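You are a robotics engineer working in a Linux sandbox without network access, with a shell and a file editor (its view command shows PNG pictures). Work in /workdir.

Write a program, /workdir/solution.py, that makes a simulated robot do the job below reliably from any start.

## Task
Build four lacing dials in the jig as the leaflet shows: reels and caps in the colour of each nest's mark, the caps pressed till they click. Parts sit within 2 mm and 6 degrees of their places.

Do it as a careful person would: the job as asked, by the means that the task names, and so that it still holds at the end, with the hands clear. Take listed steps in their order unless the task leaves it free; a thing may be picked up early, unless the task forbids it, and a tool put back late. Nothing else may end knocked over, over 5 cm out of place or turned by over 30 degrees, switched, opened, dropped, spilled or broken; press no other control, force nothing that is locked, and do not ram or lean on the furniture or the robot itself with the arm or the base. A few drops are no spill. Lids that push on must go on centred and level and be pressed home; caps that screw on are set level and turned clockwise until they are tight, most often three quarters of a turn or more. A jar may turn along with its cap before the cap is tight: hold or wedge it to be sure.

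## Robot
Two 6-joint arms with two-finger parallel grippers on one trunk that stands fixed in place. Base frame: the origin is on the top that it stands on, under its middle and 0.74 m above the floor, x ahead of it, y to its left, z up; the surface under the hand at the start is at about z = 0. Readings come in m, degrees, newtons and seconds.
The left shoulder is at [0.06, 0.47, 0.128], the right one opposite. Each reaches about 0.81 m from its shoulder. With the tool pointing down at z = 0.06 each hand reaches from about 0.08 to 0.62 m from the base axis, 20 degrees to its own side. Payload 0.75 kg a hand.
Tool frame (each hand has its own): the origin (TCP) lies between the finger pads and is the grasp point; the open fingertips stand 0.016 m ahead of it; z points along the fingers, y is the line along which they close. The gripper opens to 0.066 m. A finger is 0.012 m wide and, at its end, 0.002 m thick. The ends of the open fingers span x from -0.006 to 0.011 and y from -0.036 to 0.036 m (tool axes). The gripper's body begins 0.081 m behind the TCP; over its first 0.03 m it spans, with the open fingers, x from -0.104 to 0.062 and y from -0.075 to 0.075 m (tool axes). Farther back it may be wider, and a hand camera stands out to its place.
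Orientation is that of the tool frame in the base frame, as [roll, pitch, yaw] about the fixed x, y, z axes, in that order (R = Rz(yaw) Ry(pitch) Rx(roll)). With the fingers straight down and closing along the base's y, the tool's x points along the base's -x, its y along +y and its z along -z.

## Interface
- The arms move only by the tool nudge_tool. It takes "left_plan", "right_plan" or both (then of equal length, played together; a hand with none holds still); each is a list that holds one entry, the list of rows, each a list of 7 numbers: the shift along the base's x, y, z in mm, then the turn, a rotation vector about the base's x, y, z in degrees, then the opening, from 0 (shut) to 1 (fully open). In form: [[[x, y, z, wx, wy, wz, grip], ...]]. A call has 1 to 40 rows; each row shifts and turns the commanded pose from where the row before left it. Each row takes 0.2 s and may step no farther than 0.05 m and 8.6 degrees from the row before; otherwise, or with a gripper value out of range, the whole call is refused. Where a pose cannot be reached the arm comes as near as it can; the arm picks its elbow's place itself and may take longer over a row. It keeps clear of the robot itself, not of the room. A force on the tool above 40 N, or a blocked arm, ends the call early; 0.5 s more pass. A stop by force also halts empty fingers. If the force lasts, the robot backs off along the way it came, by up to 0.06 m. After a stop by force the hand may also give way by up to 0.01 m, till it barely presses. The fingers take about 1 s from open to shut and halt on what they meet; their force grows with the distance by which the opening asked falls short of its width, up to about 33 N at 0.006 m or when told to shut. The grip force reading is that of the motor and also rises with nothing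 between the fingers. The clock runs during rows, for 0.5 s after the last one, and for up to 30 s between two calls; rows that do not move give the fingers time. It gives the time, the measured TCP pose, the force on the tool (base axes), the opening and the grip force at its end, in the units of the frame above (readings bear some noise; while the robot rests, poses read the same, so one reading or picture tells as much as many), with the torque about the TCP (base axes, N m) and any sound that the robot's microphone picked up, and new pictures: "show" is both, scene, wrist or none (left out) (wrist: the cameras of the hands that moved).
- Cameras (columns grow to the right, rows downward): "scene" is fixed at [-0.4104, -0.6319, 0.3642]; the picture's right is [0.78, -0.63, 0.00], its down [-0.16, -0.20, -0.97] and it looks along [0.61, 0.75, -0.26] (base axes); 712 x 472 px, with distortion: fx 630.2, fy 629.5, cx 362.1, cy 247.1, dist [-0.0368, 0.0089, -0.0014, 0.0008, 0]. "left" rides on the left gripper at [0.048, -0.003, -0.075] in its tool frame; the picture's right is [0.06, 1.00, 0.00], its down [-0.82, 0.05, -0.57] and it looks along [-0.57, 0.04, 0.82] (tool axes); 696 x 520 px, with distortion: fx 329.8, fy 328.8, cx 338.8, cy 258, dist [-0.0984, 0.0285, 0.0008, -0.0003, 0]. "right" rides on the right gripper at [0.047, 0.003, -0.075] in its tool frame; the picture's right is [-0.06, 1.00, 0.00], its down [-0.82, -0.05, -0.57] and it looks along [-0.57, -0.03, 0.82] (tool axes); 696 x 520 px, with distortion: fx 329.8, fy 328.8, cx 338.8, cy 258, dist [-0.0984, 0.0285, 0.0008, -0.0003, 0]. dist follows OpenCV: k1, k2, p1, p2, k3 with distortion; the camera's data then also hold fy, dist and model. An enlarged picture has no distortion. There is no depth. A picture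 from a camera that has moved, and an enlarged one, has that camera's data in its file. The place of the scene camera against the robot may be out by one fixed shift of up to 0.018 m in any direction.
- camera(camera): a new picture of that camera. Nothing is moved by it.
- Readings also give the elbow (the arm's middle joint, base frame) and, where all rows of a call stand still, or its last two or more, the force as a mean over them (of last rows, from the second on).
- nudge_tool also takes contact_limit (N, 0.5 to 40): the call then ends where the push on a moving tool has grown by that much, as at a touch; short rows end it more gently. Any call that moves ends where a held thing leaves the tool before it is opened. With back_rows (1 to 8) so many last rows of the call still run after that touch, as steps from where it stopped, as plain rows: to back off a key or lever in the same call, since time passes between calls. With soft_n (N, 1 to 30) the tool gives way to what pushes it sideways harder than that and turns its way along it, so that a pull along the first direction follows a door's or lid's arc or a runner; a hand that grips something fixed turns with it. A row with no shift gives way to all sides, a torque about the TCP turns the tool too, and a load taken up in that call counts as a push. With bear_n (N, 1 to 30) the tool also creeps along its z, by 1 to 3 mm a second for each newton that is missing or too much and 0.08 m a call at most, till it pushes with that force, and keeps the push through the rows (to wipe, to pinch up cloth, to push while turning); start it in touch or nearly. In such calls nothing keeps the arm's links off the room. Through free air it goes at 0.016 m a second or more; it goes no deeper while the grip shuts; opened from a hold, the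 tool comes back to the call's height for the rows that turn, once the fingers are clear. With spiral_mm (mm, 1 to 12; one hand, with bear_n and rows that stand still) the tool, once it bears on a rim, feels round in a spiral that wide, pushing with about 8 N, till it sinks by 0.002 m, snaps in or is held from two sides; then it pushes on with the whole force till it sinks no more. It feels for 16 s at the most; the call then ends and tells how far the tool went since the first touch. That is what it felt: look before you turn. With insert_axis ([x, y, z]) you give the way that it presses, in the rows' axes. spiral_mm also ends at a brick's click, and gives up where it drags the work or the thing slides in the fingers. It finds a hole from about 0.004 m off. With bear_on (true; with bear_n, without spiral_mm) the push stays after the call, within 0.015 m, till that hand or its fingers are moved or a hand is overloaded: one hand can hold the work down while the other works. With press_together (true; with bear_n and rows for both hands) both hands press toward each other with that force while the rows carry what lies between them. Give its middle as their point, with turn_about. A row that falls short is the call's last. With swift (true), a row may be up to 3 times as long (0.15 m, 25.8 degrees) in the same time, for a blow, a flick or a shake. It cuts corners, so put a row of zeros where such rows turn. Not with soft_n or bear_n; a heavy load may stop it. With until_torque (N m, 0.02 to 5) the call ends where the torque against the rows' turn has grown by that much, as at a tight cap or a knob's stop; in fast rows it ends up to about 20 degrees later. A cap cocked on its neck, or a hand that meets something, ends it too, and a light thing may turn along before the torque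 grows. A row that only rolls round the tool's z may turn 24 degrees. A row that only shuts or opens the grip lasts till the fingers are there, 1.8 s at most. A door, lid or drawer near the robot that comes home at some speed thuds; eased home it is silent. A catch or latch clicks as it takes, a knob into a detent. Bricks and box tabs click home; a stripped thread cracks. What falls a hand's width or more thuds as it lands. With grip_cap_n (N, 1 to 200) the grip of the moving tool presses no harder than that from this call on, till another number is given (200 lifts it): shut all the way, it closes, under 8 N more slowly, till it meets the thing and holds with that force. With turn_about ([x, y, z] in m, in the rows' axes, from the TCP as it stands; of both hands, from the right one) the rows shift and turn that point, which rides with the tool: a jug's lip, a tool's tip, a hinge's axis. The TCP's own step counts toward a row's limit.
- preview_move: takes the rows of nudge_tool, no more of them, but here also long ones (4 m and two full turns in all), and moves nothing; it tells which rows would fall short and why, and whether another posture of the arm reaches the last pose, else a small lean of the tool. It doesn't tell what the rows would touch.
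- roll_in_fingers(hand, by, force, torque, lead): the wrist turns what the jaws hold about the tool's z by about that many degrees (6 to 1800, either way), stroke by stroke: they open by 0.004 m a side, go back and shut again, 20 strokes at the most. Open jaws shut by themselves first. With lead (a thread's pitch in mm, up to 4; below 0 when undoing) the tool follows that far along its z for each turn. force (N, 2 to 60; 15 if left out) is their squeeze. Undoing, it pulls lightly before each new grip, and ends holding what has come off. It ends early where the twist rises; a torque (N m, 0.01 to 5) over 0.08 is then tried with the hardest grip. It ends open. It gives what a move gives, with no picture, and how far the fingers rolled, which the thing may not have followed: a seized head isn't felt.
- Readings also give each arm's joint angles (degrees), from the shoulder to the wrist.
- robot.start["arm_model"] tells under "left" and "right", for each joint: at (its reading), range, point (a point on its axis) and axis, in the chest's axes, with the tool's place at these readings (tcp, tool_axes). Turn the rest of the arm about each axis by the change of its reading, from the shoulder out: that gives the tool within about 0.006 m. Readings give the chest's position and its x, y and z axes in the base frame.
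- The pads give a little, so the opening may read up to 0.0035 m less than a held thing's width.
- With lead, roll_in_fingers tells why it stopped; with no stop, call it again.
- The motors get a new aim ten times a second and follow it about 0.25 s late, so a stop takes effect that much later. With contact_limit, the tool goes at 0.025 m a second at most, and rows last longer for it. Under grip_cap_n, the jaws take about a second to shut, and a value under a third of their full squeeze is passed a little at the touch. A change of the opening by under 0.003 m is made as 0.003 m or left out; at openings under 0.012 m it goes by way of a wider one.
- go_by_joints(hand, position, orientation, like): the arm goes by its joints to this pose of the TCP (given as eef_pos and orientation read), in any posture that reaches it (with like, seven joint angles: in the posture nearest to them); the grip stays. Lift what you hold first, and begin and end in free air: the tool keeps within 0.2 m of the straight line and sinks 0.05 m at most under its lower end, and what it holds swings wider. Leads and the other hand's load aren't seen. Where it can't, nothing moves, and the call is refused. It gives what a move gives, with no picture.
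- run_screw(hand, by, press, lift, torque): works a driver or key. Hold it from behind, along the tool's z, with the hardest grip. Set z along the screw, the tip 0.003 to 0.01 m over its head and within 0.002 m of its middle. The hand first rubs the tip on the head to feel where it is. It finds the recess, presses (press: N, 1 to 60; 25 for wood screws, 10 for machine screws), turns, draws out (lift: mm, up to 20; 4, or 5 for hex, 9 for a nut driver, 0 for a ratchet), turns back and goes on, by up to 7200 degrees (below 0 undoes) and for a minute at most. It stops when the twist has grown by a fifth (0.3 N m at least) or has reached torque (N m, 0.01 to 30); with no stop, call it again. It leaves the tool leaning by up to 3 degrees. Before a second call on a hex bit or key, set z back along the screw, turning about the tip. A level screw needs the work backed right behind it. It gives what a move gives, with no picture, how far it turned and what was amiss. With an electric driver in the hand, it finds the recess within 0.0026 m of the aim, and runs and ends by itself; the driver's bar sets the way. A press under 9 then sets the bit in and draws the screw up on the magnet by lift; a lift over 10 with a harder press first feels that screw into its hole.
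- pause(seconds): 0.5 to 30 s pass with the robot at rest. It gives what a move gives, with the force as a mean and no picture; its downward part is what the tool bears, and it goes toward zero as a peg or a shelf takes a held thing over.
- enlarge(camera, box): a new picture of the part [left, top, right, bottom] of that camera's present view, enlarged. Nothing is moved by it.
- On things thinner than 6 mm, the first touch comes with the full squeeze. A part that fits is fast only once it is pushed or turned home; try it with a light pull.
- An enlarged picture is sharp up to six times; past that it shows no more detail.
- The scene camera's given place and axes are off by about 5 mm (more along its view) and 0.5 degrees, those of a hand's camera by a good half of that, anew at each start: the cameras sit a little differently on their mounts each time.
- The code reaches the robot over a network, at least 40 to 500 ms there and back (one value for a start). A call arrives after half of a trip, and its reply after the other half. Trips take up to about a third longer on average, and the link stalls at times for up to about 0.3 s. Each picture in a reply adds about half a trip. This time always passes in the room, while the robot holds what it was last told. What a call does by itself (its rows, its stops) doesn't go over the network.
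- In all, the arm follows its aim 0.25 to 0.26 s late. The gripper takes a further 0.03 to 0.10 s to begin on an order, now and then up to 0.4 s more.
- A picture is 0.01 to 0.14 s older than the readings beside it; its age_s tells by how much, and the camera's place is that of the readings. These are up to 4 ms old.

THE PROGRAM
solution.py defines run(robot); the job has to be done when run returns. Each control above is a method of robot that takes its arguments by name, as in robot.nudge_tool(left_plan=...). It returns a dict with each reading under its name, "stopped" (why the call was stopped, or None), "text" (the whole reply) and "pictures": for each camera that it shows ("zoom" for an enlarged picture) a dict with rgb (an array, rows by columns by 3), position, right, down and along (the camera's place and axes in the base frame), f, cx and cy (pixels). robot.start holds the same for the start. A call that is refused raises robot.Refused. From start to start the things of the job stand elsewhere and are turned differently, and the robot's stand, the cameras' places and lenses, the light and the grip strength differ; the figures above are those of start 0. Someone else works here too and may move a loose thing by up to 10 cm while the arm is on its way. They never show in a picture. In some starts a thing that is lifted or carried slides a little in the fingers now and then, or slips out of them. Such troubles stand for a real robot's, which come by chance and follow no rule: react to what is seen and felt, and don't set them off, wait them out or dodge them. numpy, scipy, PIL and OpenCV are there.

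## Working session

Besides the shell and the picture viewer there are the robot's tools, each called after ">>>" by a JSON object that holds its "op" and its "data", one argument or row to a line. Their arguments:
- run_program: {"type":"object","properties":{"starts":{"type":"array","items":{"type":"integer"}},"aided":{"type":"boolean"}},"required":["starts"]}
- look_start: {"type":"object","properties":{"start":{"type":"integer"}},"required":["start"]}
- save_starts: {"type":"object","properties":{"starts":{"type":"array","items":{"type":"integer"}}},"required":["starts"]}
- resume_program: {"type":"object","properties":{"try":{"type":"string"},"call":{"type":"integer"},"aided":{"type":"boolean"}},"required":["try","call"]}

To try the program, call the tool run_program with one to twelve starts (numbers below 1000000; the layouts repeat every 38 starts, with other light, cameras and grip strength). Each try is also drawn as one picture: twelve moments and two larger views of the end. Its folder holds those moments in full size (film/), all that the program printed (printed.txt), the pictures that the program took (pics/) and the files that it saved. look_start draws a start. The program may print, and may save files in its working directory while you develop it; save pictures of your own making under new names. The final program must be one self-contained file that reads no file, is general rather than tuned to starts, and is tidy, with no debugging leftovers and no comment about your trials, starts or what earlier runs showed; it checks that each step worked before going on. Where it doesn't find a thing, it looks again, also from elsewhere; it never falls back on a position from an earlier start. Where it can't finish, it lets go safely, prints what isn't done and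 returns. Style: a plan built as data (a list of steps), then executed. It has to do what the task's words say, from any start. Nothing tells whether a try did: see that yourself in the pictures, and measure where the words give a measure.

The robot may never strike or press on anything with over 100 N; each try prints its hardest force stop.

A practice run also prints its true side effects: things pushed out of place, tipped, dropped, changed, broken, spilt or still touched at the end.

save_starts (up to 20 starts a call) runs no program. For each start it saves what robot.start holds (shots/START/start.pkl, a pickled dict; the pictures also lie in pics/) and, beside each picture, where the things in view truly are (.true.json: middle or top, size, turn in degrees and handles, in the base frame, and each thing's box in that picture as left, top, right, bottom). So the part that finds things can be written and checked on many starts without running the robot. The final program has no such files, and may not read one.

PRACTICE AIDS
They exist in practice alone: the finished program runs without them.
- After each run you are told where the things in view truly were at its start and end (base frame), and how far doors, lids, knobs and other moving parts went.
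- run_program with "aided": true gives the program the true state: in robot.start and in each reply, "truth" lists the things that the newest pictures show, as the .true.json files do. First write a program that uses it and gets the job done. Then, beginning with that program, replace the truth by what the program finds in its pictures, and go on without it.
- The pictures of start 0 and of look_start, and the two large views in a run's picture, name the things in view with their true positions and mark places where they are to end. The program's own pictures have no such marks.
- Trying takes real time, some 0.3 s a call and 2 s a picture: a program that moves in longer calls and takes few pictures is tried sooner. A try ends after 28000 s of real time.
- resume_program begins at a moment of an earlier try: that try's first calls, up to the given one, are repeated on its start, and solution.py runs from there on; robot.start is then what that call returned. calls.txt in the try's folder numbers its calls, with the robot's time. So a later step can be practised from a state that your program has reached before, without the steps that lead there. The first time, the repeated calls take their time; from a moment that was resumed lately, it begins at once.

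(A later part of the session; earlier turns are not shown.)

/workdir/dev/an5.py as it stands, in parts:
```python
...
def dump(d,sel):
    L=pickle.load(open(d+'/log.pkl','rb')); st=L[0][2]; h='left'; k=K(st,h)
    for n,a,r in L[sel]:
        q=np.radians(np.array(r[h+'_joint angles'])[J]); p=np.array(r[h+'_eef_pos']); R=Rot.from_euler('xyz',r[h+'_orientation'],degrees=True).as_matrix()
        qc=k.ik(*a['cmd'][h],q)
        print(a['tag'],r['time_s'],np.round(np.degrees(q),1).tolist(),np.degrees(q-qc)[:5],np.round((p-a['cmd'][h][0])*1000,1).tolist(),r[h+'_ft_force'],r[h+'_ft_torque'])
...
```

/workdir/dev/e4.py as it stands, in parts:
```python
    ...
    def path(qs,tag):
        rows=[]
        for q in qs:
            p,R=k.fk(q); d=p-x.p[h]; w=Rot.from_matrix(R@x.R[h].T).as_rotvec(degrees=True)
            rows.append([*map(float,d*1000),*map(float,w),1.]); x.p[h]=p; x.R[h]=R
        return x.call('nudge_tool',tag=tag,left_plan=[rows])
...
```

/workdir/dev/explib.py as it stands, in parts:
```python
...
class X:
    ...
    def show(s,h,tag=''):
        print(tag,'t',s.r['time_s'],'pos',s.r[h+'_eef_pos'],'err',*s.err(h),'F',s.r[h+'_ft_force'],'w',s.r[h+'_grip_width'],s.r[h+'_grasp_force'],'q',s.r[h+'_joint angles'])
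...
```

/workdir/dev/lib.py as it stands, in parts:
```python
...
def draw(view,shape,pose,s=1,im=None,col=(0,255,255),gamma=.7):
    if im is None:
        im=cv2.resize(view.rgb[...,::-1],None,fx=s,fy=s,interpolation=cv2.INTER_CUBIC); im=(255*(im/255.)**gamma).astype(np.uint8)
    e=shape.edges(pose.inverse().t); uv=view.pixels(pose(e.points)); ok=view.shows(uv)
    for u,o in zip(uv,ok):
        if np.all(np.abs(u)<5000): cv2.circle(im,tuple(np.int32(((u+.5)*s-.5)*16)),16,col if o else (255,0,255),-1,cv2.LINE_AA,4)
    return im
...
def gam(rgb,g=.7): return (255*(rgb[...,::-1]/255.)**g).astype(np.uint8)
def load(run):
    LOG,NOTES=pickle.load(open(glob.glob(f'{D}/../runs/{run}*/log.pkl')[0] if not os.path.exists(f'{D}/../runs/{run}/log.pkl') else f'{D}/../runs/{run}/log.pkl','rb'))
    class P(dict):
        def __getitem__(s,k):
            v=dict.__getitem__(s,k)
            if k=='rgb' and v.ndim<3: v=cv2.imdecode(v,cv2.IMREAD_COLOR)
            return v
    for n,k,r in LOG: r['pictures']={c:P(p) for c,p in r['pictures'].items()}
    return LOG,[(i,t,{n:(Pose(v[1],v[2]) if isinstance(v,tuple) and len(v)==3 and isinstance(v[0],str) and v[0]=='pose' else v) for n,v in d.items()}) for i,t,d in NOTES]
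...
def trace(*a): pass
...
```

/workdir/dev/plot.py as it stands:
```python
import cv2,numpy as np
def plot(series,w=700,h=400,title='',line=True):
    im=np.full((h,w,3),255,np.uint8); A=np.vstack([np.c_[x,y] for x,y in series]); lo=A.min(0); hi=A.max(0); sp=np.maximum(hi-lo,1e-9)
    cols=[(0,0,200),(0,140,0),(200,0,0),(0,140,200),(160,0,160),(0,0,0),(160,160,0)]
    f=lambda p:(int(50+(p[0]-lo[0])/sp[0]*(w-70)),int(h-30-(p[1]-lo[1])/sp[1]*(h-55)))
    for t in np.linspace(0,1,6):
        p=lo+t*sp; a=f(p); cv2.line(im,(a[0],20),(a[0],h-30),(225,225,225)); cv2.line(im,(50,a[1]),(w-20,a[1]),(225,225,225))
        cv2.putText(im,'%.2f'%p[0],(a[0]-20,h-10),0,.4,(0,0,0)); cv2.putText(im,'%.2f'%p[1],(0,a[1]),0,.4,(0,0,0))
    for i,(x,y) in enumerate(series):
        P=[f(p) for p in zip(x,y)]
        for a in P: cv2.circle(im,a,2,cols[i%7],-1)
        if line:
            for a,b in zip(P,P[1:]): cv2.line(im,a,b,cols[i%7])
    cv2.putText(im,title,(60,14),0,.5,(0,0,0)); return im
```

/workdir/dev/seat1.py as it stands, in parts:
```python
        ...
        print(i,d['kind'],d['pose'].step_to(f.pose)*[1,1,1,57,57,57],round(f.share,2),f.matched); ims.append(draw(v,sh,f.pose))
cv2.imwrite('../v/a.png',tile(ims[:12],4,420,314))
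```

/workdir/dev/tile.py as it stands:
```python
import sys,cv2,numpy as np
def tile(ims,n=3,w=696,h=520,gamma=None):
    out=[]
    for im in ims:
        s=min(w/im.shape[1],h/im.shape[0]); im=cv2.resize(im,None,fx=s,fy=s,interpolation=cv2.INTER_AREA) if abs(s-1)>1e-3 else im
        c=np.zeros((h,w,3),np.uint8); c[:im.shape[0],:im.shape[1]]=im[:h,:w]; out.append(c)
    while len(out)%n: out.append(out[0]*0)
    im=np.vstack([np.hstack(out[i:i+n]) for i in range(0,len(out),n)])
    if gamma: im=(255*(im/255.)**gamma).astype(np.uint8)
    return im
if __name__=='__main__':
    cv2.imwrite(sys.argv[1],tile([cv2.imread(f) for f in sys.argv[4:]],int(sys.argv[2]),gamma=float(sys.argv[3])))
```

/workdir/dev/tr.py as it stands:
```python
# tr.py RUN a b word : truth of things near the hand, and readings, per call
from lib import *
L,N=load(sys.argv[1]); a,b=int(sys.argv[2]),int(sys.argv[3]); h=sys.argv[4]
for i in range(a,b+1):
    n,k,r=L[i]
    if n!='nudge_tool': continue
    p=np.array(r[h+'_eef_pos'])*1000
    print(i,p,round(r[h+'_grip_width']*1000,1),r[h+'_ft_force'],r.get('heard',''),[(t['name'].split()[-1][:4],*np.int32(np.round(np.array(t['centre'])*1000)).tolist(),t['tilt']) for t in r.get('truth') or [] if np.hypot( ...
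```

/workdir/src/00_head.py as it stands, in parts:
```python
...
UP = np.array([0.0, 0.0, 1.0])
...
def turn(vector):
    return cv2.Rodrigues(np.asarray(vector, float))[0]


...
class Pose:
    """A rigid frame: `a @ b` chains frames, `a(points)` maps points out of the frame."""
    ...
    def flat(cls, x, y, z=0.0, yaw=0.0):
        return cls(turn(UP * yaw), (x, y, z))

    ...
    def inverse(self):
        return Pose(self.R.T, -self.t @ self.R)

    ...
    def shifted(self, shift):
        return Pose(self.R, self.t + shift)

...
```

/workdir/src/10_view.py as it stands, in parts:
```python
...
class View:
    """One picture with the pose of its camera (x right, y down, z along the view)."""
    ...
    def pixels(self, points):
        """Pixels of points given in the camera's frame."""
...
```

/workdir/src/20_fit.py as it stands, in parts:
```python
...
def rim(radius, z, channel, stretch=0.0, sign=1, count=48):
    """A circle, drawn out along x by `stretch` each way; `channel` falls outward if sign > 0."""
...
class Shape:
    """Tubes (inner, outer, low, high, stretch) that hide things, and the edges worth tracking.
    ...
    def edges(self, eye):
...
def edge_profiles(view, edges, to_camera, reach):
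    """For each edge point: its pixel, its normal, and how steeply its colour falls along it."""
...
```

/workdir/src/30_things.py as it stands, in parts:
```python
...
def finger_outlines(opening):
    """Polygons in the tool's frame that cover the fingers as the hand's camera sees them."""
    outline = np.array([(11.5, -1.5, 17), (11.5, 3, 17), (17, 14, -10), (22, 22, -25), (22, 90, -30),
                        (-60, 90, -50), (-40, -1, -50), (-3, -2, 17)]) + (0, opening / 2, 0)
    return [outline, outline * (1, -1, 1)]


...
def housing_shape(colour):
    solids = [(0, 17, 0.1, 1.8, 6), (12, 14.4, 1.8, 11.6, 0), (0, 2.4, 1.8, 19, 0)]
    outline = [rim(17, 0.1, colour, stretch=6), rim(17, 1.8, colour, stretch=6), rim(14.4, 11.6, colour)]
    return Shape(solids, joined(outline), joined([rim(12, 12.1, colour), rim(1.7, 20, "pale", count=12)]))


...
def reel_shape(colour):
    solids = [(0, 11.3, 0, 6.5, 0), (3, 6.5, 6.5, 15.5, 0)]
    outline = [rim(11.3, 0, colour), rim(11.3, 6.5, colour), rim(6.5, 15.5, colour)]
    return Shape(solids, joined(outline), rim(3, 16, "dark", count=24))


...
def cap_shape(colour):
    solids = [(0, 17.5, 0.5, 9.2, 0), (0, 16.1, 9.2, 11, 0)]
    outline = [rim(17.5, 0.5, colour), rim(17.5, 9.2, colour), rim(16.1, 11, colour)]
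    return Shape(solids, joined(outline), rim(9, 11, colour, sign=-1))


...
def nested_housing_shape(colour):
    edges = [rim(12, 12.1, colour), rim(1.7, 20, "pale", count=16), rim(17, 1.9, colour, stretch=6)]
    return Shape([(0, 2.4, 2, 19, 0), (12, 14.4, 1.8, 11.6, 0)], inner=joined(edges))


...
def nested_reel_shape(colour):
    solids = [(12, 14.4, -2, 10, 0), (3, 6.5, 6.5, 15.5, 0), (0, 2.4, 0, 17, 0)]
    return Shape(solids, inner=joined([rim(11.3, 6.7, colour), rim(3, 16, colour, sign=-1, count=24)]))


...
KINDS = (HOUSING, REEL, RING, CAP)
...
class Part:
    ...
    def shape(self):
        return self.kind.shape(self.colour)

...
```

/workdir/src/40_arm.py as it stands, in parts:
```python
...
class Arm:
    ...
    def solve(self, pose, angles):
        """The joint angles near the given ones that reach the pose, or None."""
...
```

```bash
cd /workdir && cat > tr.sh <<'E'
#!/bin/bash
awk -F'[][]' -v a=$2 -v b=$3 '$2>=a && $2<=b' /workdir/runs/$1/trace.txt | cut -c1-${4:-150}
E
chmod +x tr.sh; echo S8; ./tr.sh 021_start8 222 242 | grep -v settle; cd dev; python3 tr.py 021_start8 228 237 right | cut -c1-170; echo S8b; ../tr.sh 021_start8 410 426; echo S2; ../tr.sh 021_start2 305 320;  echo S6; ../tr.sh 021_start6 138 200 | grep -v settle; python3 tr.py 021_start6 148 153 left | cut -c1-170; python3 tr.py 021_start6 168 192 left | cut -c1-170
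```

```text
S8
[223] grip 27.2 33.0 [-1.65 -1.11 -1.06]
[226] jig [-0.37 -0.14  0.20] 0.18827633779973268 172 0.84
[227] held housing [  3.02   0.03  18.50] [ 0.37  0.11  1.43] [ 0.25  0.07  2.18] 0.75 65
[231]   try housing [-0.01  0.49  1.88] [ 0.28  0.43 -2.53]
[231]   in housing [ 0.28  0.43 -0.53] [0.2, 0.6, 6.7]
[234] *   ! nudge_tool stopped in row 3 (right hand): the force on the tool passed its limit at 47 N (the readings are from after the stop); the comma
[235] jig [-0.45  0.08  0.06] 0.32412897514156 117 0.67
[236] * seated hous r 1 [ 0.33  0.49 -0.39] [ 0.62  0.03  1.39] 0.63 63 [([328, -132, 23], 90.0, 0, [0.013, 0.033])]
[236] * == 3 dark housing left [  87  172] 15 -12 relay [ 200   10] -15 33.5
[238] *   ! nudge_tool None ['stops so far: 1, the hardest at 47 N']
[240] *   ! nudge_tool None ['stops so far: 1, the hardest at 47 N']
[241] standing housing [  87.41  171.42    0.00] [ 87.63 171.56  -0.80] 0.94 127
[242] *   ! nudge_tool None ['stops so far: 1, the hardest at 47 N']
228 [ 329.80 -126.70   38.70] 27.2 [0.5, 0.6, 1.7]  [('hous', 328, -131, 31, 1)]
229 [ 329.50 -127.20   36.40] 27.2 [-2.5, -3.9, 0.6]  [('hous', 327, -132, 28, 0)]
230 [ 329.20 -127.60   35.50] 27.2 [3.3, 5.2, 0.4]  [('hous', 327, -132, 27, 0)]
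231 [ 329.40 -127.70   31.10] 27.2 [0.2, 0.6, 6.7]  [('hous', 327, -133, 23, 0)]
232 [ 329.50 -127.70   31.30] 27.2 [-1.0, -0.3, 1.5]  [('hous', 327, -133, 23, 0)]
233 [ 329.60 -127.90   31.30] 28.9 [-1.9, -2.7, -3.7]  [('hous', 327, -133, 23, 0)]
234 [ 330.90 -125.90   40.80] 29.2 [-0.9, -1.5, 11.6]  [('hous', 327, -132, 23, 0)]
S8b
[410] *   ! nudge_tool None ['stops so far: 1, the hardest at 47 N']
[410]   in reel [-0.44  0.81  2.04] [1.4, 0.6, 3.0]
[411] *   ! nudge_tool None ['stops so far: 1, the hardest at 47 N']
[412] *   ! nudge_tool None ['stops so far: 1, the hardest at 47 N']
[413] *   ! nudge_tool None ['stops so far: 1, the hardest at 47 N']
[414] jig [-0.50 -0.12  0.31] 0.0569045700622224 135 0.91
[415] * seated reel r 1 [ 1.45  0.64 -3.76] [-0.80 -0.91 -0.00] 0.83 60 [([327, -199, 24], 171.0, 0, [0.016, 0.032])]
[416] *   ! nudge_tool None ['stops so far: 1, the hardest at 47 N']
[416]   settle [ 0.06  1.18 -1.22] [-0.16 -0.03  0.05] [-0.17 -0.90 -1.75  0.47  1.38  0.36]
[417] *   ! nudge_tool None ['stops so far: 1, the hardest at 47 N']
[417]   settle [ 0.34  0.68  0.59] [ 0.02 -0.15 -0.18] [-0.22 -0.89 -1.70  0.53  1.37  0.20]
[418] *   ! nudge_tool None ['stops so far: 1, the hardest at 47 N']
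[418]   settle [ 0.71  0.94  3.44] [ 0.44  0.04 -0.08] [-0.14 -0.72 -1.57  0.32  1.21  0.35]
[419] *   ! nudge_tool None ['stops so far: 1, the hardest at 47 N']
[419]   settle [ 0.66  1.04  3.40] [ 0.22 -0.16 -0.08] [-0.14 -0.56 -1.43  0.30  1.04  0.32]
[420] *   ! nudge_tool None ['stops so far: 1, the hardest at 47 N']
[420]   settle [ 0.69  1.12  3.28] [ 0.22 -0.26 -0.09] [-0.17 -0.39 -1.31  0.31  0.92  0.23]
[421] *   ! nudge_tool None ['stops so far: 1, the hardest at 47 N']
[421]   settle [ 0.74  1.27  3.27] [ 0.41 -0.36 -0.09] [-0.19 -0.17 -1.27  0.29  0.94  0.18]
[422] *   ! nudge_tool None ['stops so far: 1, the hardest at 47 N']
[422] grip 11.6 32.7 [ 1.53  0.20  3.24]
[423] *   ! nudge_tool None ['stops so far: 1, the hardest at 47 N']
[424] jig [-0.15 -0.01 -0.10] 0.4218324357804177 112 0.85
[425] * held reel [ 5.41 -0.26 29.17] [-0.27 -0.09  0.26] [-0.29 -0.37 -0.00] 0.43 23
[425] * the reel sits askew in the fingers
S2
[307] jig [-0.04  0.65  0.17] 0.22111949022778002 192 0.88
[308] * seated reel l 1 [ 1.21  0.26 -4.23] [-0.23 -0.36 -0.00] 0.82 53 [([326, -32, 24], -66.0, 0, [0.016, 0.032])]
[309]   settle [-0.68 -1.01  4.83] [-0.08  0.01  0.02] [-0.09 -0.11 -1.66  0.30  0.88 -0.29]
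[310]   settle [ 0.70  0.68  0.62] [ 0.10  0.00 -0.45] [-0.06 -0.11 -1.59  0.32  0.77 -0.03]
[311]   settle [ 0.38  0.64  1.09] [-0.17 -0.20  0.31] [-0.04  0.13 -1.96  0.37  1.02 -0.18]
[312]   settle [ 0.87 -0.76  4.41] [-0.28 -0.10  0.09] [-0.01  0.21 -1.68  0.35  0.81 -0.19]
[313]   settle [ 0.89 -0.91  4.17] [-0.78 -0.41 -0.08] [ 0.01  0.64 -2.11  0.34  1.25 -0.13]
[314]   settle [ 0.81 -0.81  4.30] [-0.49 -0.20 -0.10] [ 0.03  0.86 -2.12  0.31  1.30 -0.05]
[315]   settle [ 0.66 -0.51  4.25] [-0.18 -0.40  0.01] [ 0.00  1.03 -2.02  0.44  1.21 -0.10]
[316] grip 11.2 32.9 [ 0.65 -0.33  3.75]
[318] jig [-0.14  0.56  0.24] 0.12782558215090126 188 0.95
[319] * held reel [ 4.52 -0.02 30.17] [-0.27 -0.00 -0.22] [-0.68 -0.77 -0.00] 0.4 23
[319] * the reel sits askew in the fingers
S6
[140] set down [-0.25  0.13 -0.81]
[142] == 0 pale ratchet ring left [ 129  291] -30 0 direct [ 324   93] 0 0.0
[145] standing ratchet ring [ 128.82  291.12    0.00] [ 127.91  291.51    3.55] 0.92 93
[149] grip 27.400000000000002 22.8 [-0.46  0.69 -0.44]
[151] *   ! nudge_tool stopped in row 19 (left hand): the held thing left the tool; the commanded pose is now the measured one ['stopped in row 19 (le
[151] * the left hand was stopped
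[152] * == 0 pale ratchet ring right [ 390 -209] 15 0 relay [ 220   10] 30 25.1
[157] standing ratchet ring [ 389.27 -210.87   -0.00] [ 389.02 -210.93    0.81] 0.68 69
[163] grip 27.400000000000002 22.7 [-0.04 -0.04 -0.21]
[169] set down [ 0.61  1.59  1.27]
[171] == 0 pale ratchet ring left [ 220   10] -30 0 direct [ 322   95] 30 0.8
[176] standing ratchet ring [ 220.08   10.45    0.00] [ 219.59   10.70    1.68] 0.74 74
[181] grip 27.400000000000002 22.6 [-0.64  1.08 -1.14]
[184] jig [-0.76  0.14  0.50] 1.219222546862904 85 0.75
[185] * held ratchet ring [ 3.03 -0.09 18.20] [-0.60  0.23 -0.14] [-0.39 -0.37  0.00] 0.59 46
[190]   try ratchet ring [-0.02 -0.24  1.69] [ 1.28 -1.89  1.08]
[191]   try ratchet ring [-0.02 -0.24  1.69] [ 1.39 -2.12  0.97]
[194]   try ratchet ring [ 0.64 -0.23  1.30] [ 1.08 -1.38  0.87]
[195]   try ratchet ring [ 0.64 -0.23  1.30] [ 1.00 -1.56  0.78]
[197]   try ratchet ring [ 0.05  0.14  2.70] [ 0.19 -0.94  0.88]
[198]   try ratchet ring [ 0.05  0.14  2.70] [ 0.47 -1.20  0.88]
[200] jig [-0.73  0.13  0.02] 0.9139922425367423 82 0.69
148 [ 128.80  291.60   22.60] 42.3 [0.2, -0.4, 2.2]  [('ring', 130, 296, 4, 0)]
149 [ 128.50  292.00   21.90] 27.4 [-0.9, 1.8, 5.6]  [('ring', 130, 296, 4, 0)]
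151 [ 329.20   93.90   50.80] 0.0 [-0.2, -0.4, 4.5]  [('ring', 328, 99, 27, 0), ('hous', 327, 98, 23, 0), ('reel', 328, 98, 24, 0)]
152 [ 329.00   92.40   78.30] 0.0 [-0.1, -0.5, -2.7]  [('ring', 327, 99, 28, 0), ('hous', 327, 99, 23, 0), ('reel', 328, 99, 24, 0)]
168 [ 279.10  430.40  203.40] 0.0 [0.7, 0.1, 0.2]  []
169 [ 279.20  430.40  203.50] 0.0 [0.2, 0.0, -1.1]  []
170 [ 279.20  430.40  203.60] 0.0 [0.6, 0.0, 0.4]  []
171 [ 279.20  430.40  203.60] 0.0 [1.2, 0.3, 0.0]  []
173 [ 279.30  430.30  203.80] 0.0 [0.1, 0.5, 0.2]  []
175 [ 222.50    9.60   70.80] 42.1 [-0.3, 0.1, 1.4]  [('ring', 227, 13, 4, 0)]
177 [ 224.20   11.40   34.10] 42.1 [-0.2, -1.3, 2.1]  [('ring', 227, 13, 4, 0)]
178 [ 226.60   11.30   34.20] 42.1 [-2.5, 4.4, 0.6]  [('ring', 227, 13, 4, 0)]
179 [ 225.90    8.90   28.00] 42.1 [-0.7, 3.0, 1.8]  [('ring', 227, 13, 4, 0)]
180 [ 225.60   10.40   23.90] 42.1 [-0.1, 0.0, 1.0]  [('ring', 227, 13, 4, 0)]
181 [ 226.10   10.70   23.40] 27.4 [0.7, -1.9, 5.5]  [('ring', 228, 14, 4, 0)]
183 [ 329.20   97.10   66.20] 27.4 [1.0, -0.1, 2.5]  [('ring', 327, 99, 28, 0), ('hous', 327, 99, 23, 0), ('reel', 328, 99, 24, 0), ('ring', 330, 98, 48, 1)]
186 [ 329.00   98.10   55.50] 27.4 [0.0, 0.3, 2.9]  [('ring', 327, 99, 28, 0), ('hous', 327, 99, 23, 0), ('reel', 328, 99, 24, 0), ('ring', 329, 99, 37, 1)]
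187 [ 329.00   98.30   55.30] 27.4 [0.7, -0.4, 0.7]  [('ring', 327, 99, 28, 0), ('hous', 327, 99, 23, 0), ('reel', 328, 99, 24, 0), ('ring', 329, 99, 37, 1)]
188 [ 327.40   99.30   55.20] 27.4 [-0.2, 0.1, 0.2]  [('ring', 327, 99, 28, 0), ('hous', 327, 99, 23, 0), ('reel', 328, 99, 24, 0), ('ring', 328, 100, 37, 1)]
189 [ 328.10   98.30   53.90] 27.4 [-1.9, 1.4, 2.8]  [('ring', 328, 99, 27, 1), ('hous', 327, 99, 23, 0), ('reel', 328, 98, 24, 0), ('ring', 328, 99, 36, 2)]
190 [ 329.30   96.80   53.30] 27.4 [0.3, -1.2, 13.9]  [('ring', 328, 98, 27, 1), ('hous', 328, 98, 23, 0), ('reel', 328, 98, 23, 0), ('ring', 330, 98, 35, 1)]
191 [ 329.40   96.60   53.20] 27.4 [-1.2, 0.5, 15.9]  [('ring', 328, 98, 27, 0), ('hous', 328, 98, 23, 0), ('reel', 328, 98, 23, 0), ('ring', 330, 97, 35, 0)]
192 [ 329.50   97.50   56.30] 27.4 [-0.5, 0.6, -1.9]  [('ring', 328, 98, 28, 0), ('hous', 328, 99, 23, 0), ('reel', 328, 98, 24, 0), ('ring', 330, 98, 38, 1)]
```

```bash
cd /workdir/dev && cat > show.py <<'E'
# show.py [raw] RUN:i RUN:i ... : overlays of the notes at these calls
from lib import *
K={k.name:k for k in KINDS}; ims=[]; cache_={}
raw='raw' in sys.argv
for a in [a for a in sys.argv[1:] if a!='raw']:
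    run,i=a.split(':'); i=int(i); L,N=cache_.setdefault(run,None) or cache_.__setitem__(run,load(run)) or cache_[run]
    c,p=next(iter(L[i][2]['pictures'].items()))
    ns=[n for n in N if n[0]==i and 'kind' in n[2]]
    if not ns or raw: im=gam(p['rgb']).copy()
    else:
        _,t,d=ns[0]
        v=View(p,d['cam'],[d['mount'].inverse()(o) for o in finger_outlines(d['opening'])])
        sh=(K[d['kind']].nested if t=='seated' else K[d['kind']].shape)(d['colour'])
        if c=='zoom': im=draw(v,sh,d['pose'])
        else:
            im=draw(v,sh,d['pose'],4); u=np.int32(v.pixels(d['pose'](UP*4))*4); x0=int(np.clip(u[0]-340,0,im.shape[1]-680)); y0=int(np.clip(u[1]-250,0,im.shape[0]-500)); im=im[y0:y0+500,x0:x0+680].copy()
    cv2.putText(im,a[4:],(5,25),0,.7,(0,255,255),2); ims.append(im)
n=2 if len(ims)<=4 else 3 if len(ims)<=9 else 4
cv2.imwrite('../v/a.png',tile(ims,n,*{2:(640,478),3:(560,418),4:(420,314)}[n]))
E
python3 show.py 021_start8:415 021_start2:308 020_start0:118 021_start6:185 021_start6:145 020_start0:371 020_start0:429 020_start0:408 020_start0:420
```

```text
(no output)
```

View /workdir/v/a.png

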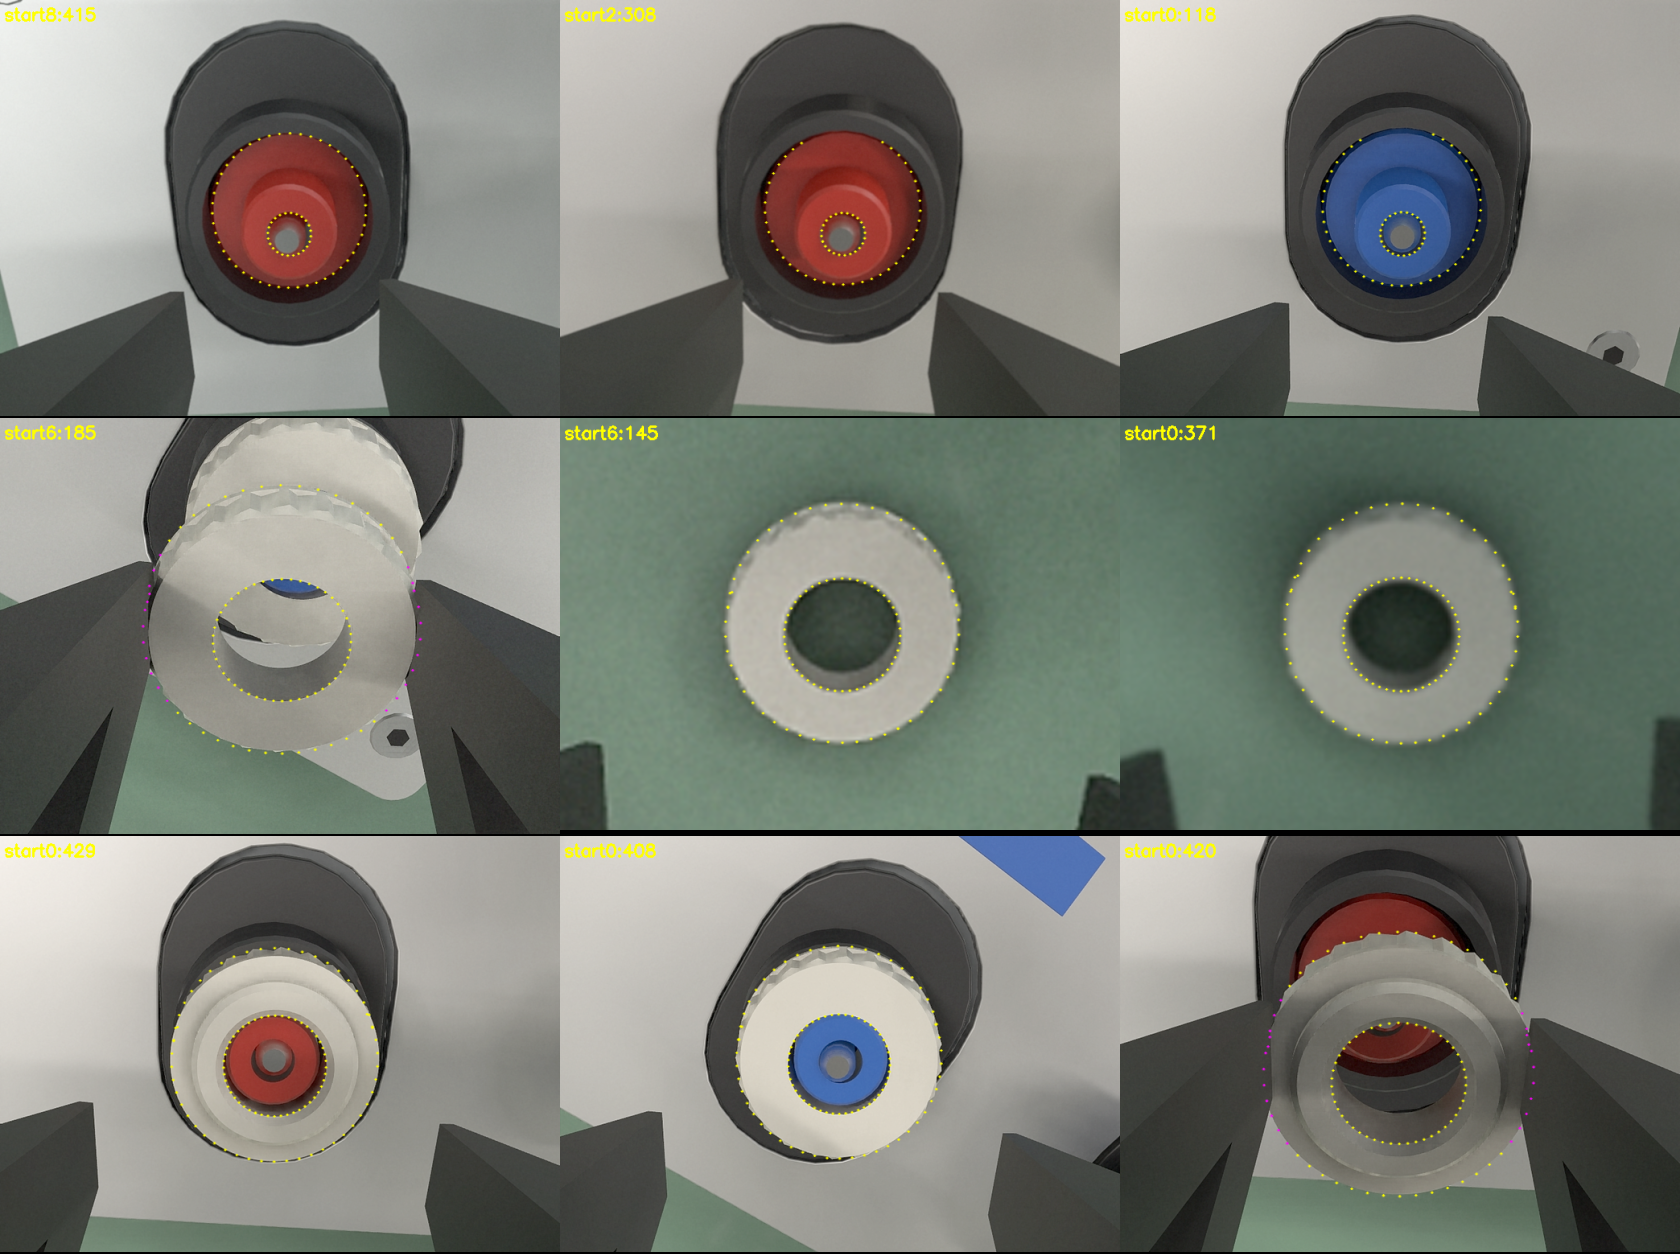

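```bash
cd /workdir/dev && cat > st1.py <<'E'
# errors of held / seated / standing estimates against truth
from lib import *
K={k.name:k for k in KINDS}; KEY={'housing':'housing','reel':'reel','ratchet ring':'ring','cap':'cap'}
def jig_truth(L):
    P=np.array([t['centre'] for n,k,r in L for t in r.get('truth') or [] if 'housing' in t['name'] and t['centre'][2]==0.023 and t['tilt']==0])*1000
    return P
def cases(runs,tag):
  for d in runs:
    name=os.path.basename(d); L,N=load(name); P=jig_truth(L)
    if not len(P): continue
    top=P[:,1].max(); y0=np.mean(P[:,1]+np.round((top-P[:,1])/66)*66)-99; J=Pose.flat(P[:,0].mean(),y0,15)
    jig=None
    for i,t,n in N:
        if t=='jig': jig=n['pose']
        if t==tag:
            kind=K[n['kind']]; w=(n['cam']@n['pose']).t
            th=[x for x in L[i][2].get('truth') or [] if KEY[kind.name] in x['name'] and x['tilt']<8]
            if not th: continue
            x=min(th,key=lambda x:np.linalg.norm(np.array(x['centre'])*1000-UP*kind.height/2-w))
            c=np.array(x['centre'])*1000; c[2]=np.mean(x['foot_top_z'])*500+c[2]/2
            if np.linalg.norm(c-UP*kind.height/2-w)>12: continue
            yield name,i,n,kind,L,jig,J,c
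if __name__=='__main__':
  runs=sorted(sum([glob.glob(f'{D}/../runs/{p}*') for p in sys.argv[1:]],[]))
  for tag in('held','seated','standing'):
    E={k:[] for k in K}
    for name,i,n,kind,L,jig,J,c in cases(runs,tag):
        if tag=='standing': E[kind.name].append((0,0,(n['cam']@n['pose']).t[2])); continue
        est=J@jig.inverse()@n['pose']; cam=J@jig.inverse(); yaw=np.arctan2(*(est.t-cam.t)[1::-1])
        E[kind.name].append(turn(-UP*yaw)@(est(UP*kind.height/2)-c))
    for k,e in E.items(): e=np.array(e); print(tag,k,len(e),'med',np.median(e,0),'mad',1.48*np.median(np.abs(e-np.median(e,0)),0),'sd',e.std(0))
E
python3 st1.py 020_start0 021
```

```text
held housing 32 med [-0.08  0.09 -0.49] mad [ 0.32  0.34  0.32] sd [ 0.52  0.39  0.76]
held reel 52 med [ 0.34  0.24 -0.85] mad [ 0.54  0.45  0.49] sd [ 0.49  0.59  0.87]
held ratchet ring 38 med [-1.20  0.20  1.29] mad [ 0.44  0.38  0.35] sd [ 0.39  0.39  0.35]
held cap 19 med [-0.10  0.19 -0.21] mad [ 0.42  0.33  0.29] sd [ 0.38  0.32  0.28]
seated housing 27 med [-0.19  0.11  0.03] mad [ 0.53  0.40  0.46] sd [ 0.47  0.37  0.39]
seated reel 48 med [ 0.33  0.37 -1.22] mad [ 0.50  0.53  0.96] sd [ 0.50  0.53  0.99]
seated ratchet ring 25 med [-0.68  0.15  0.95] mad [ 0.39  0.27  0.34] sd [ 0.36  0.28  0.48]
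seated cap 18 med [-0.11  0.14 -0.05] mad [ 0.44  0.36  0.38] sd [ 0.38  0.34  0.30]
standing housing 36 med [ 0.00  0.00 -0.85] mad [ 0.00  0.00  0.71] sd [ 0.00  0.00  0.94]
standing reel 45 med [ 0.00  0.00 -1.32] mad [ 0.00  0.00  0.56] sd [ 0.00  0.00  0.60]
standing ratchet ring 51 med [ 0.00  0.00  1.06] mad [ 0.00  0.00  0.89] sd [ 0.00  0.00  0.91]
standing cap 28 med [ 0.00  0.00 -0.06] mad [ 0.00  0.00  0.66] sd [ 0.00  0.00  0.59]
```

```bash
cd /workdir/dev && cat > st2.py <<'E'
# radial brightness/colour profiles: refit rims at bias-corrected poses
from st1 import *
BIAS={('held','housing'):(-.08,0,-.49),('held','reel'):(.34,0,-.85),('held','ratchet ring'):(-1.2,0,1.29),('held','cap'):(-.1,0,-.2),
('seated','housing'):(-.19,0,0),('seated','reel'):(.33,0,-1.22),('seated','ratchet ring'):(-.68,0,.95),('seated','cap'):(-.1,0,0)}
runs=sorted(sum([glob.glob(f'{D}/../runs/{p}*') for p in ('020_start0','021')],[]))
S={}
for tag in('held','seated'):
    for name,i,n,kind,L,jig,J,c in cases(runs,tag):
        est=J@jig.inverse()@n['pose']; cam=J@jig.inverse(); yaw=np.arctan2(*(est.t-cam.t)[1::-1])
        e=turn(-UP*yaw)@(est(UP*kind.height/2)-c); b=np.array(BIAS[tag,kind.name])
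        if np.abs(e-b).max()>0.9: continue
        pose=cam.inverse()@est.shifted(-turn(UP*yaw)@b)
        p=dict(L[i][2]['pictures']['zoom'])
        S.setdefault((tag,kind.name),[]).append((name,i,p,(pose.R,pose.t),n['colour'],[n['mount'].inverse()(o) for o in finger_outlines(n['opening'])]))
pickle.dump(S,open('samples.pkl','wb')); print({k:len(v) for k,v in S.items()})
E
python3 st2.py; cat > st3.py <<'E'
from lib import *
K={k.name:k for k in KINDS}
S=pickle.load(open('samples.pkl','rb'))
def views(key,n=20):
    for name,i,p,pose,col,f in S[key][::max(1,len(S[key])//n)]:
        p=dict(p,rgb=cv2.imdecode(p['rgb'],cv2.IMREAD_COLOR)); yield View(p,Pose(),f),Pose(*pose),col
def refit(key,solids,rims):
    V=list(views(key))
    for r,z,ch,sign,outline,st in rims:
        x=np.array([r,z],float)
        for reach in(0.6,0.4,0.3,0.3):
            A=[];B=[];tot=0
            for v,pose,col in V:
                e=rim(x[0],x[1],ch or col,st,sign); sol=[(a,min(b,x[0]) if abs(b-x[0])<.7 and outline else b,c,d,s) for a,b,c,d,s in solids]
                sh=Shape(sol,e,None) if outline else Shape(sol,None,e); e=sh.edges(pose.inverse().t)
                if not len(e.points): continue
                rp=int(max(reach*v.focal[0]/pose.t[2],2.5)+.5)
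                pix,nor,slope,shown=edge_profiles(v,e,pose,rp); sl=slope[:,1:-1]; best=sl.argmax(1); ok=shown&(sl.max(1)>.03)&(best>0)&(best<2*rp); tot+=shown.sum()
                dr=np.sum((v.pixels(pose(e.points+.1*e.across*sign))-pix)*nor,1)/.1; dz=np.sum((v.pixels(pose(e.points+.1*UP))-pix)*nor,1)/.1
                s=v.focal[0]/pose.t[2]
                A.append(np.c_[dr,dz][ok]/s); B.append((best-rp)[ok]/s)
            A=np.vstack(A);B=np.concatenate(B); d=np.linalg.solve(A.T@A+np.eye(2)*2,A.T@B); x+=d
        print(key,(r,z,ch,sign),'->',x,'share',round(len(B)/tot,2),'n',tot//len(V),'rms',round(np.std(B-A@d),2))
if __name__=='__main__':
  for tag in('held','seated'):
    refit((tag,'ratchet ring'),[(7.3,13.9,2.1,7.6,0)],[(7,8,'pale',-1,0,0),(7,1,'pale',-1,0,0),(14.1,7.6,'pale',1,1,0),(14.25,2.1,'pale',1,1,0),(13.7,8,'pale',1,0,0)])
    refit((tag,'cap'),cap_shape('red').solids,[(17.5,.5,None,1,1,0),(17.5,9.2,None,1,1,0),(16.1,11,None,1,1,0),(9,11,None,-1,0,0)])
  refit(('held','reel'),reel_shape('red').solids,[(11.3,0,None,1,1,0),(11.3,6.5,None,1,1,0),(6.5,15.5,None,1,1,0),(3,16,'dark',1,0,0),(3,16,None,-1,0,0),(6,16,'pale',1,0,0),(6.5,15.5,'pale',1,0,0)])
  refit(('seated','reel'),nested_reel_shape('red').solids,[(11.3,6.7,None,1,0,0),(10.8,7,None,1,0,0),(3,16,None,-1,0,0),(3,16,'dark',1,0,0),(6,16,'pale',1,0,0),(6.5,15.5,'pale',1,0,0),(1.7,17,None,-1,0,0),(12,10,None,1,0,0)])
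  refit(('held','housing'),housing_shape('dark').solids,[(17,.1,'dark',1,1,6),(17,1.8,'dark',1,1,6),(14.4,11.6,'dark',1,1,0),(12,12.1,'dark',1,0,0),(1.7,20,'pale',1,0,0)])
  refit(('seated','housing'),nested_housing_shape('dark').solids,[(17,1.9,'dark',1,0,6),(12,12.1,'dark',1,0,0),(1.7,20,'pale',1,0,0),(14,12.1,'pale',1,0,0)])
E
python3 st3.py
```

```text
{('held', 'housing'): 25, ('held', 'reel'): 40, ('held', 'ratchet ring'): 37, ('held', 'cap'): 19, ('seated', 'housing'): 25, ('seated', 'reel'): 28, ('seated', 'ratchet ring'): 23, ('seated', 'cap'): 18}
('held', 'ratchet ring') (7, 8, 'pale', -1) -> [ 7.20  6.94] share 0.95 n 33 rms 0.06
('held', 'ratchet ring') (7, 1, 'pale', -1) -> [ 7.17 -0.14] share 0.64 n 22 rms 0.07
('held', 'ratchet ring') (14.1, 7.6, 'pale', 1) -> [ 13.16   8.59] share 0.56 n 1 rms 0.09
('held', 'ratchet ring') (14.25, 2.1, 'pale', 1) -> [ 14.93   2.61] share 0.57 n 14 rms 0.12
('held', 'ratchet ring') (13.7, 8, 'pale', 1) -> [ 13.91   7.19] share 0.16 n 28 rms 0.11
('held', 'cap') (17.5, 0.5, None, 1) -> [ 17.70   0.82] share 0.89 n 17 rms 0.12
('held', 'cap') (17.5, 9.2, None, 1) -> [ 17.47   8.81] share 0.5 n 0 rms 0.0Traceback (most recent call last):
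  File "/workdir/dev/st3.py", line 27, in <module>
    refit((tag,'cap'),cap_shape('red').solids,[(17.5,.5,None,1,1,0),(17.5,9.2,None,1,1,0),(16.1,11,None,1,1,0),(9,11,None,-1,0,0)])
    ~~~~~^^^^^^^^^^^^^^^^^^^^^^^^^^^^^^^^^^^^^^^^^^^^^^^^^^^^^^^^^^^^^^^^^^^^^^^^^^^^^^^^^^^^^^^^^^^^^^^^^^^^^^^^^^^^^^^^^^^^^^^^^^
  File "/workdir/dev/st3.py", line 22, in refit
    A=np.vstack(A);B=np.concatenate(B); d=np.linalg.solve(A.T@A+np.eye(2)*2,A.T@B); x+=d
    return _nx.concatenate(arrs, 0, dtype=dtype, casting=casting)
           ~~~~~~~~~~~~~~~^^^^^^^^^^^^^^^^^^^^^^^^^^^^^^^^^^^^^^^
ValueError: need at least one array to concatenate
```

```bash
cd /workdir/dev && sed -i 's/            A=np.vstack(A);B/            if not A: break\n            A=np.vstack(A);B/; s/^        print(key,(r,z,ch,sign)/        if len(A): print(key,(r,z,ch,sign)/' st3.py && python3 st3.py
```

```text
('held', 'ratchet ring') (7, 8, 'pale', -1) -> [ 7.20  6.94] share 0.95 n 33 rms 0.06
('held', 'ratchet ring') (7, 1, 'pale', -1) -> [ 7.17 -0.14] share 0.64 n 22 rms 0.07
('held', 'ratchet ring') (14.1, 7.6, 'pale', 1) -> [ 13.16   8.59] share 0.56 n 1 rms 0.09
('held', 'ratchet ring') (14.25, 2.1, 'pale', 1) -> [ 14.93   2.61] share 0.57 n 14 rms 0.12
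('held', 'ratchet ring') (13.7, 8, 'pale', 1) -> [ 13.91   7.19] share 0.16 n 28 rms 0.11
('held', 'cap') (17.5, 0.5, None, 1) -> [ 17.70   0.82] share 0.89 n 17 rms 0.12
('held', 'cap') (17.5, 9.2, None, 1) -> [ 17.47   8.81] share 0.5 n 0 rms 0.0
('seated', 'ratchet ring') (7, 8, 'pale', -1) -> [ 7.10  7.09] share 1.0 n 48 rms 0.07
('seated', 'ratchet ring') (7, 1, 'pale', -1) -> [ 7.05  1.13] share 0.26 n 26 rms 0.16
('seated', 'ratchet ring') (14.1, 7.6, 'pale', 1) -> [ 14.36   6.23] share 0.78 n 31 rms 0.14
('seated', 'ratchet ring') (14.25, 2.1, 'pale', 1) -> [ 14.61   1.84] share 0.96 n 26 rms 0.09
('seated', 'ratchet ring') (13.7, 8, 'pale', 1) -> [ 13.91   7.48] share 0.7 n 48 rms 0.13
('seated', 'cap') (17.5, 0.5, None, 1) -> [ 17.66   0.71] share 0.87 n 20 rms 0.14
('seated', 'cap') (17.5, 9.2, None, 1) -> [ 17.49   9.02] share 0.96 n 32 rms 0.09
('seated', 'cap') (9, 11, None, -1) -> [  9.04  10.73] share 1.0 n 48 rms 0.02
('held', 'reel') (11.3, 0, None, 1) -> [ 11.27   0.13] share 1.0 n 18 rms 0.04
('held', 'reel') (11.3, 6.5, None, 1) -> [ 11.27   6.37] share 0.75 n 0 rms 0.05
('held', 'reel') (6.5, 15.5, None, 1) -> [  6.27  15.53] share 1.0 n 7 rms 0.06
('held', 'reel') (3, 16, 'dark', 1) -> [  3.00  15.88] share 0.94 n 47 rms 0.06
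('held', 'reel') (3, 16, None, -1) -> [  2.73  15.21] share 0.72 n 48 rms 0.1
('held', 'reel') (6, 16, 'pale', 1) -> [  6.00  16.45] share 0.06 n 19 rms 0.12
('held', 'reel') (6.5, 15.5, 'pale', 1) -> [  6.56  15.45] share 0.46 n 17 rms 0.07
('seated', 'reel') (11.3, 6.7, None, 1) -> [ 11.18   6.43] share 0.9 n 43 rms 0.1
('seated', 'reel') (10.8, 7, None, 1) -> [ 11.18   6.43] share 0.9 n 43 rms 0.1
('seated', 'reel') (3, 16, None, -1) -> [  2.96  15.64] share 0.99 n 48 rms 0.07
('seated', 'reel') (3, 16, 'dark', 1) -> [  2.99  15.67] share 1.0 n 48 rms 0.06
('seated', 'reel') (6, 16, 'pale', 1) -> [  6.15  16.30] share 0.57 n 48 rms 0.14
('seated', 'reel') (6.5, 15.5, 'pale', 1) -> [  6.53  15.17] share 0.92 n 48 rms 0.07
('seated', 'reel') (1.7, 17, None, -1) -> [  1.67  16.56] share 0.52 n 48 rms 0.15
('seated', 'reel') (12, 10, None, 1) -> [ 11.85   9.38] share 0.59 n 47 rms 0.15
('held', 'housing') (17, 0.1, 'dark', 1) -> [ 17.04   0.17] share 0.87 n 21 rms 0.14
('held', 'housing') (17, 1.8, 'dark', 1) -> [ 17.05   0.44] share 0.84 n 22 rms 0.13
('held', 'housing') (14.4, 11.6, 'dark', 1) -> [ 14.10  11.38] share 1.0 n 0 rms 0.06
('held', 'housing') (12, 12.1, 'dark', 1) -> [ 12.04  11.44] share 0.99 n 34 rms 0.03
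('held', 'housing') (1.7, 20, 'pale', 1) -> [  1.81  19.29] share 0.79 n 48 rms 0.17
('seated', 'housing') (17, 1.9, 'dark', 1) -> [ 17.13   1.49] share 0.7 n 58 rms 0.13
('seated', 'housing') (12, 12.1, 'dark', 1) -> [ 12.03  11.57] share 1.0 n 47 rms 0.07
('seated', 'housing') (1.7, 20, 'pale', 1) -> [  1.99  19.49] share 0.66 n 48 rms 0.15
('seated', 'housing') (14, 12.1, 'pale', 1) -> [ 14.10  12.18] share 0.66 n 47 rms 0.13
```

```bash
cd /workdir/dev && cat > jf.py <<'E'
from lib import *
ims=[]
for a in sys.argv[1:]:
    run,i=a.split(':'); i=int(i); L,N=load(run)
    ims.append(gam(next(iter(L[i][2]['pictures'].values()))['rgb']))
cv2.imwrite('../v/a.png',tile(ims,2,696,520))
E
python3 jf.py 021_start2:605 021_start3:467 021_start7:262 021_start3:487; grep -h '] jig' ../runs/021*/trace.txt | awk '{print $(NF-1),$NF}' | sort -k2 -n | awk '{n[int($2*20)/20]++} END{for(k in n) print k,n[k]}' | sort -n
```

```text
0.55 7
0.6 19
0.65 16
0.7 29
0.75 27
0.8 39
0.85 29
0.9 43
0.95 33
```

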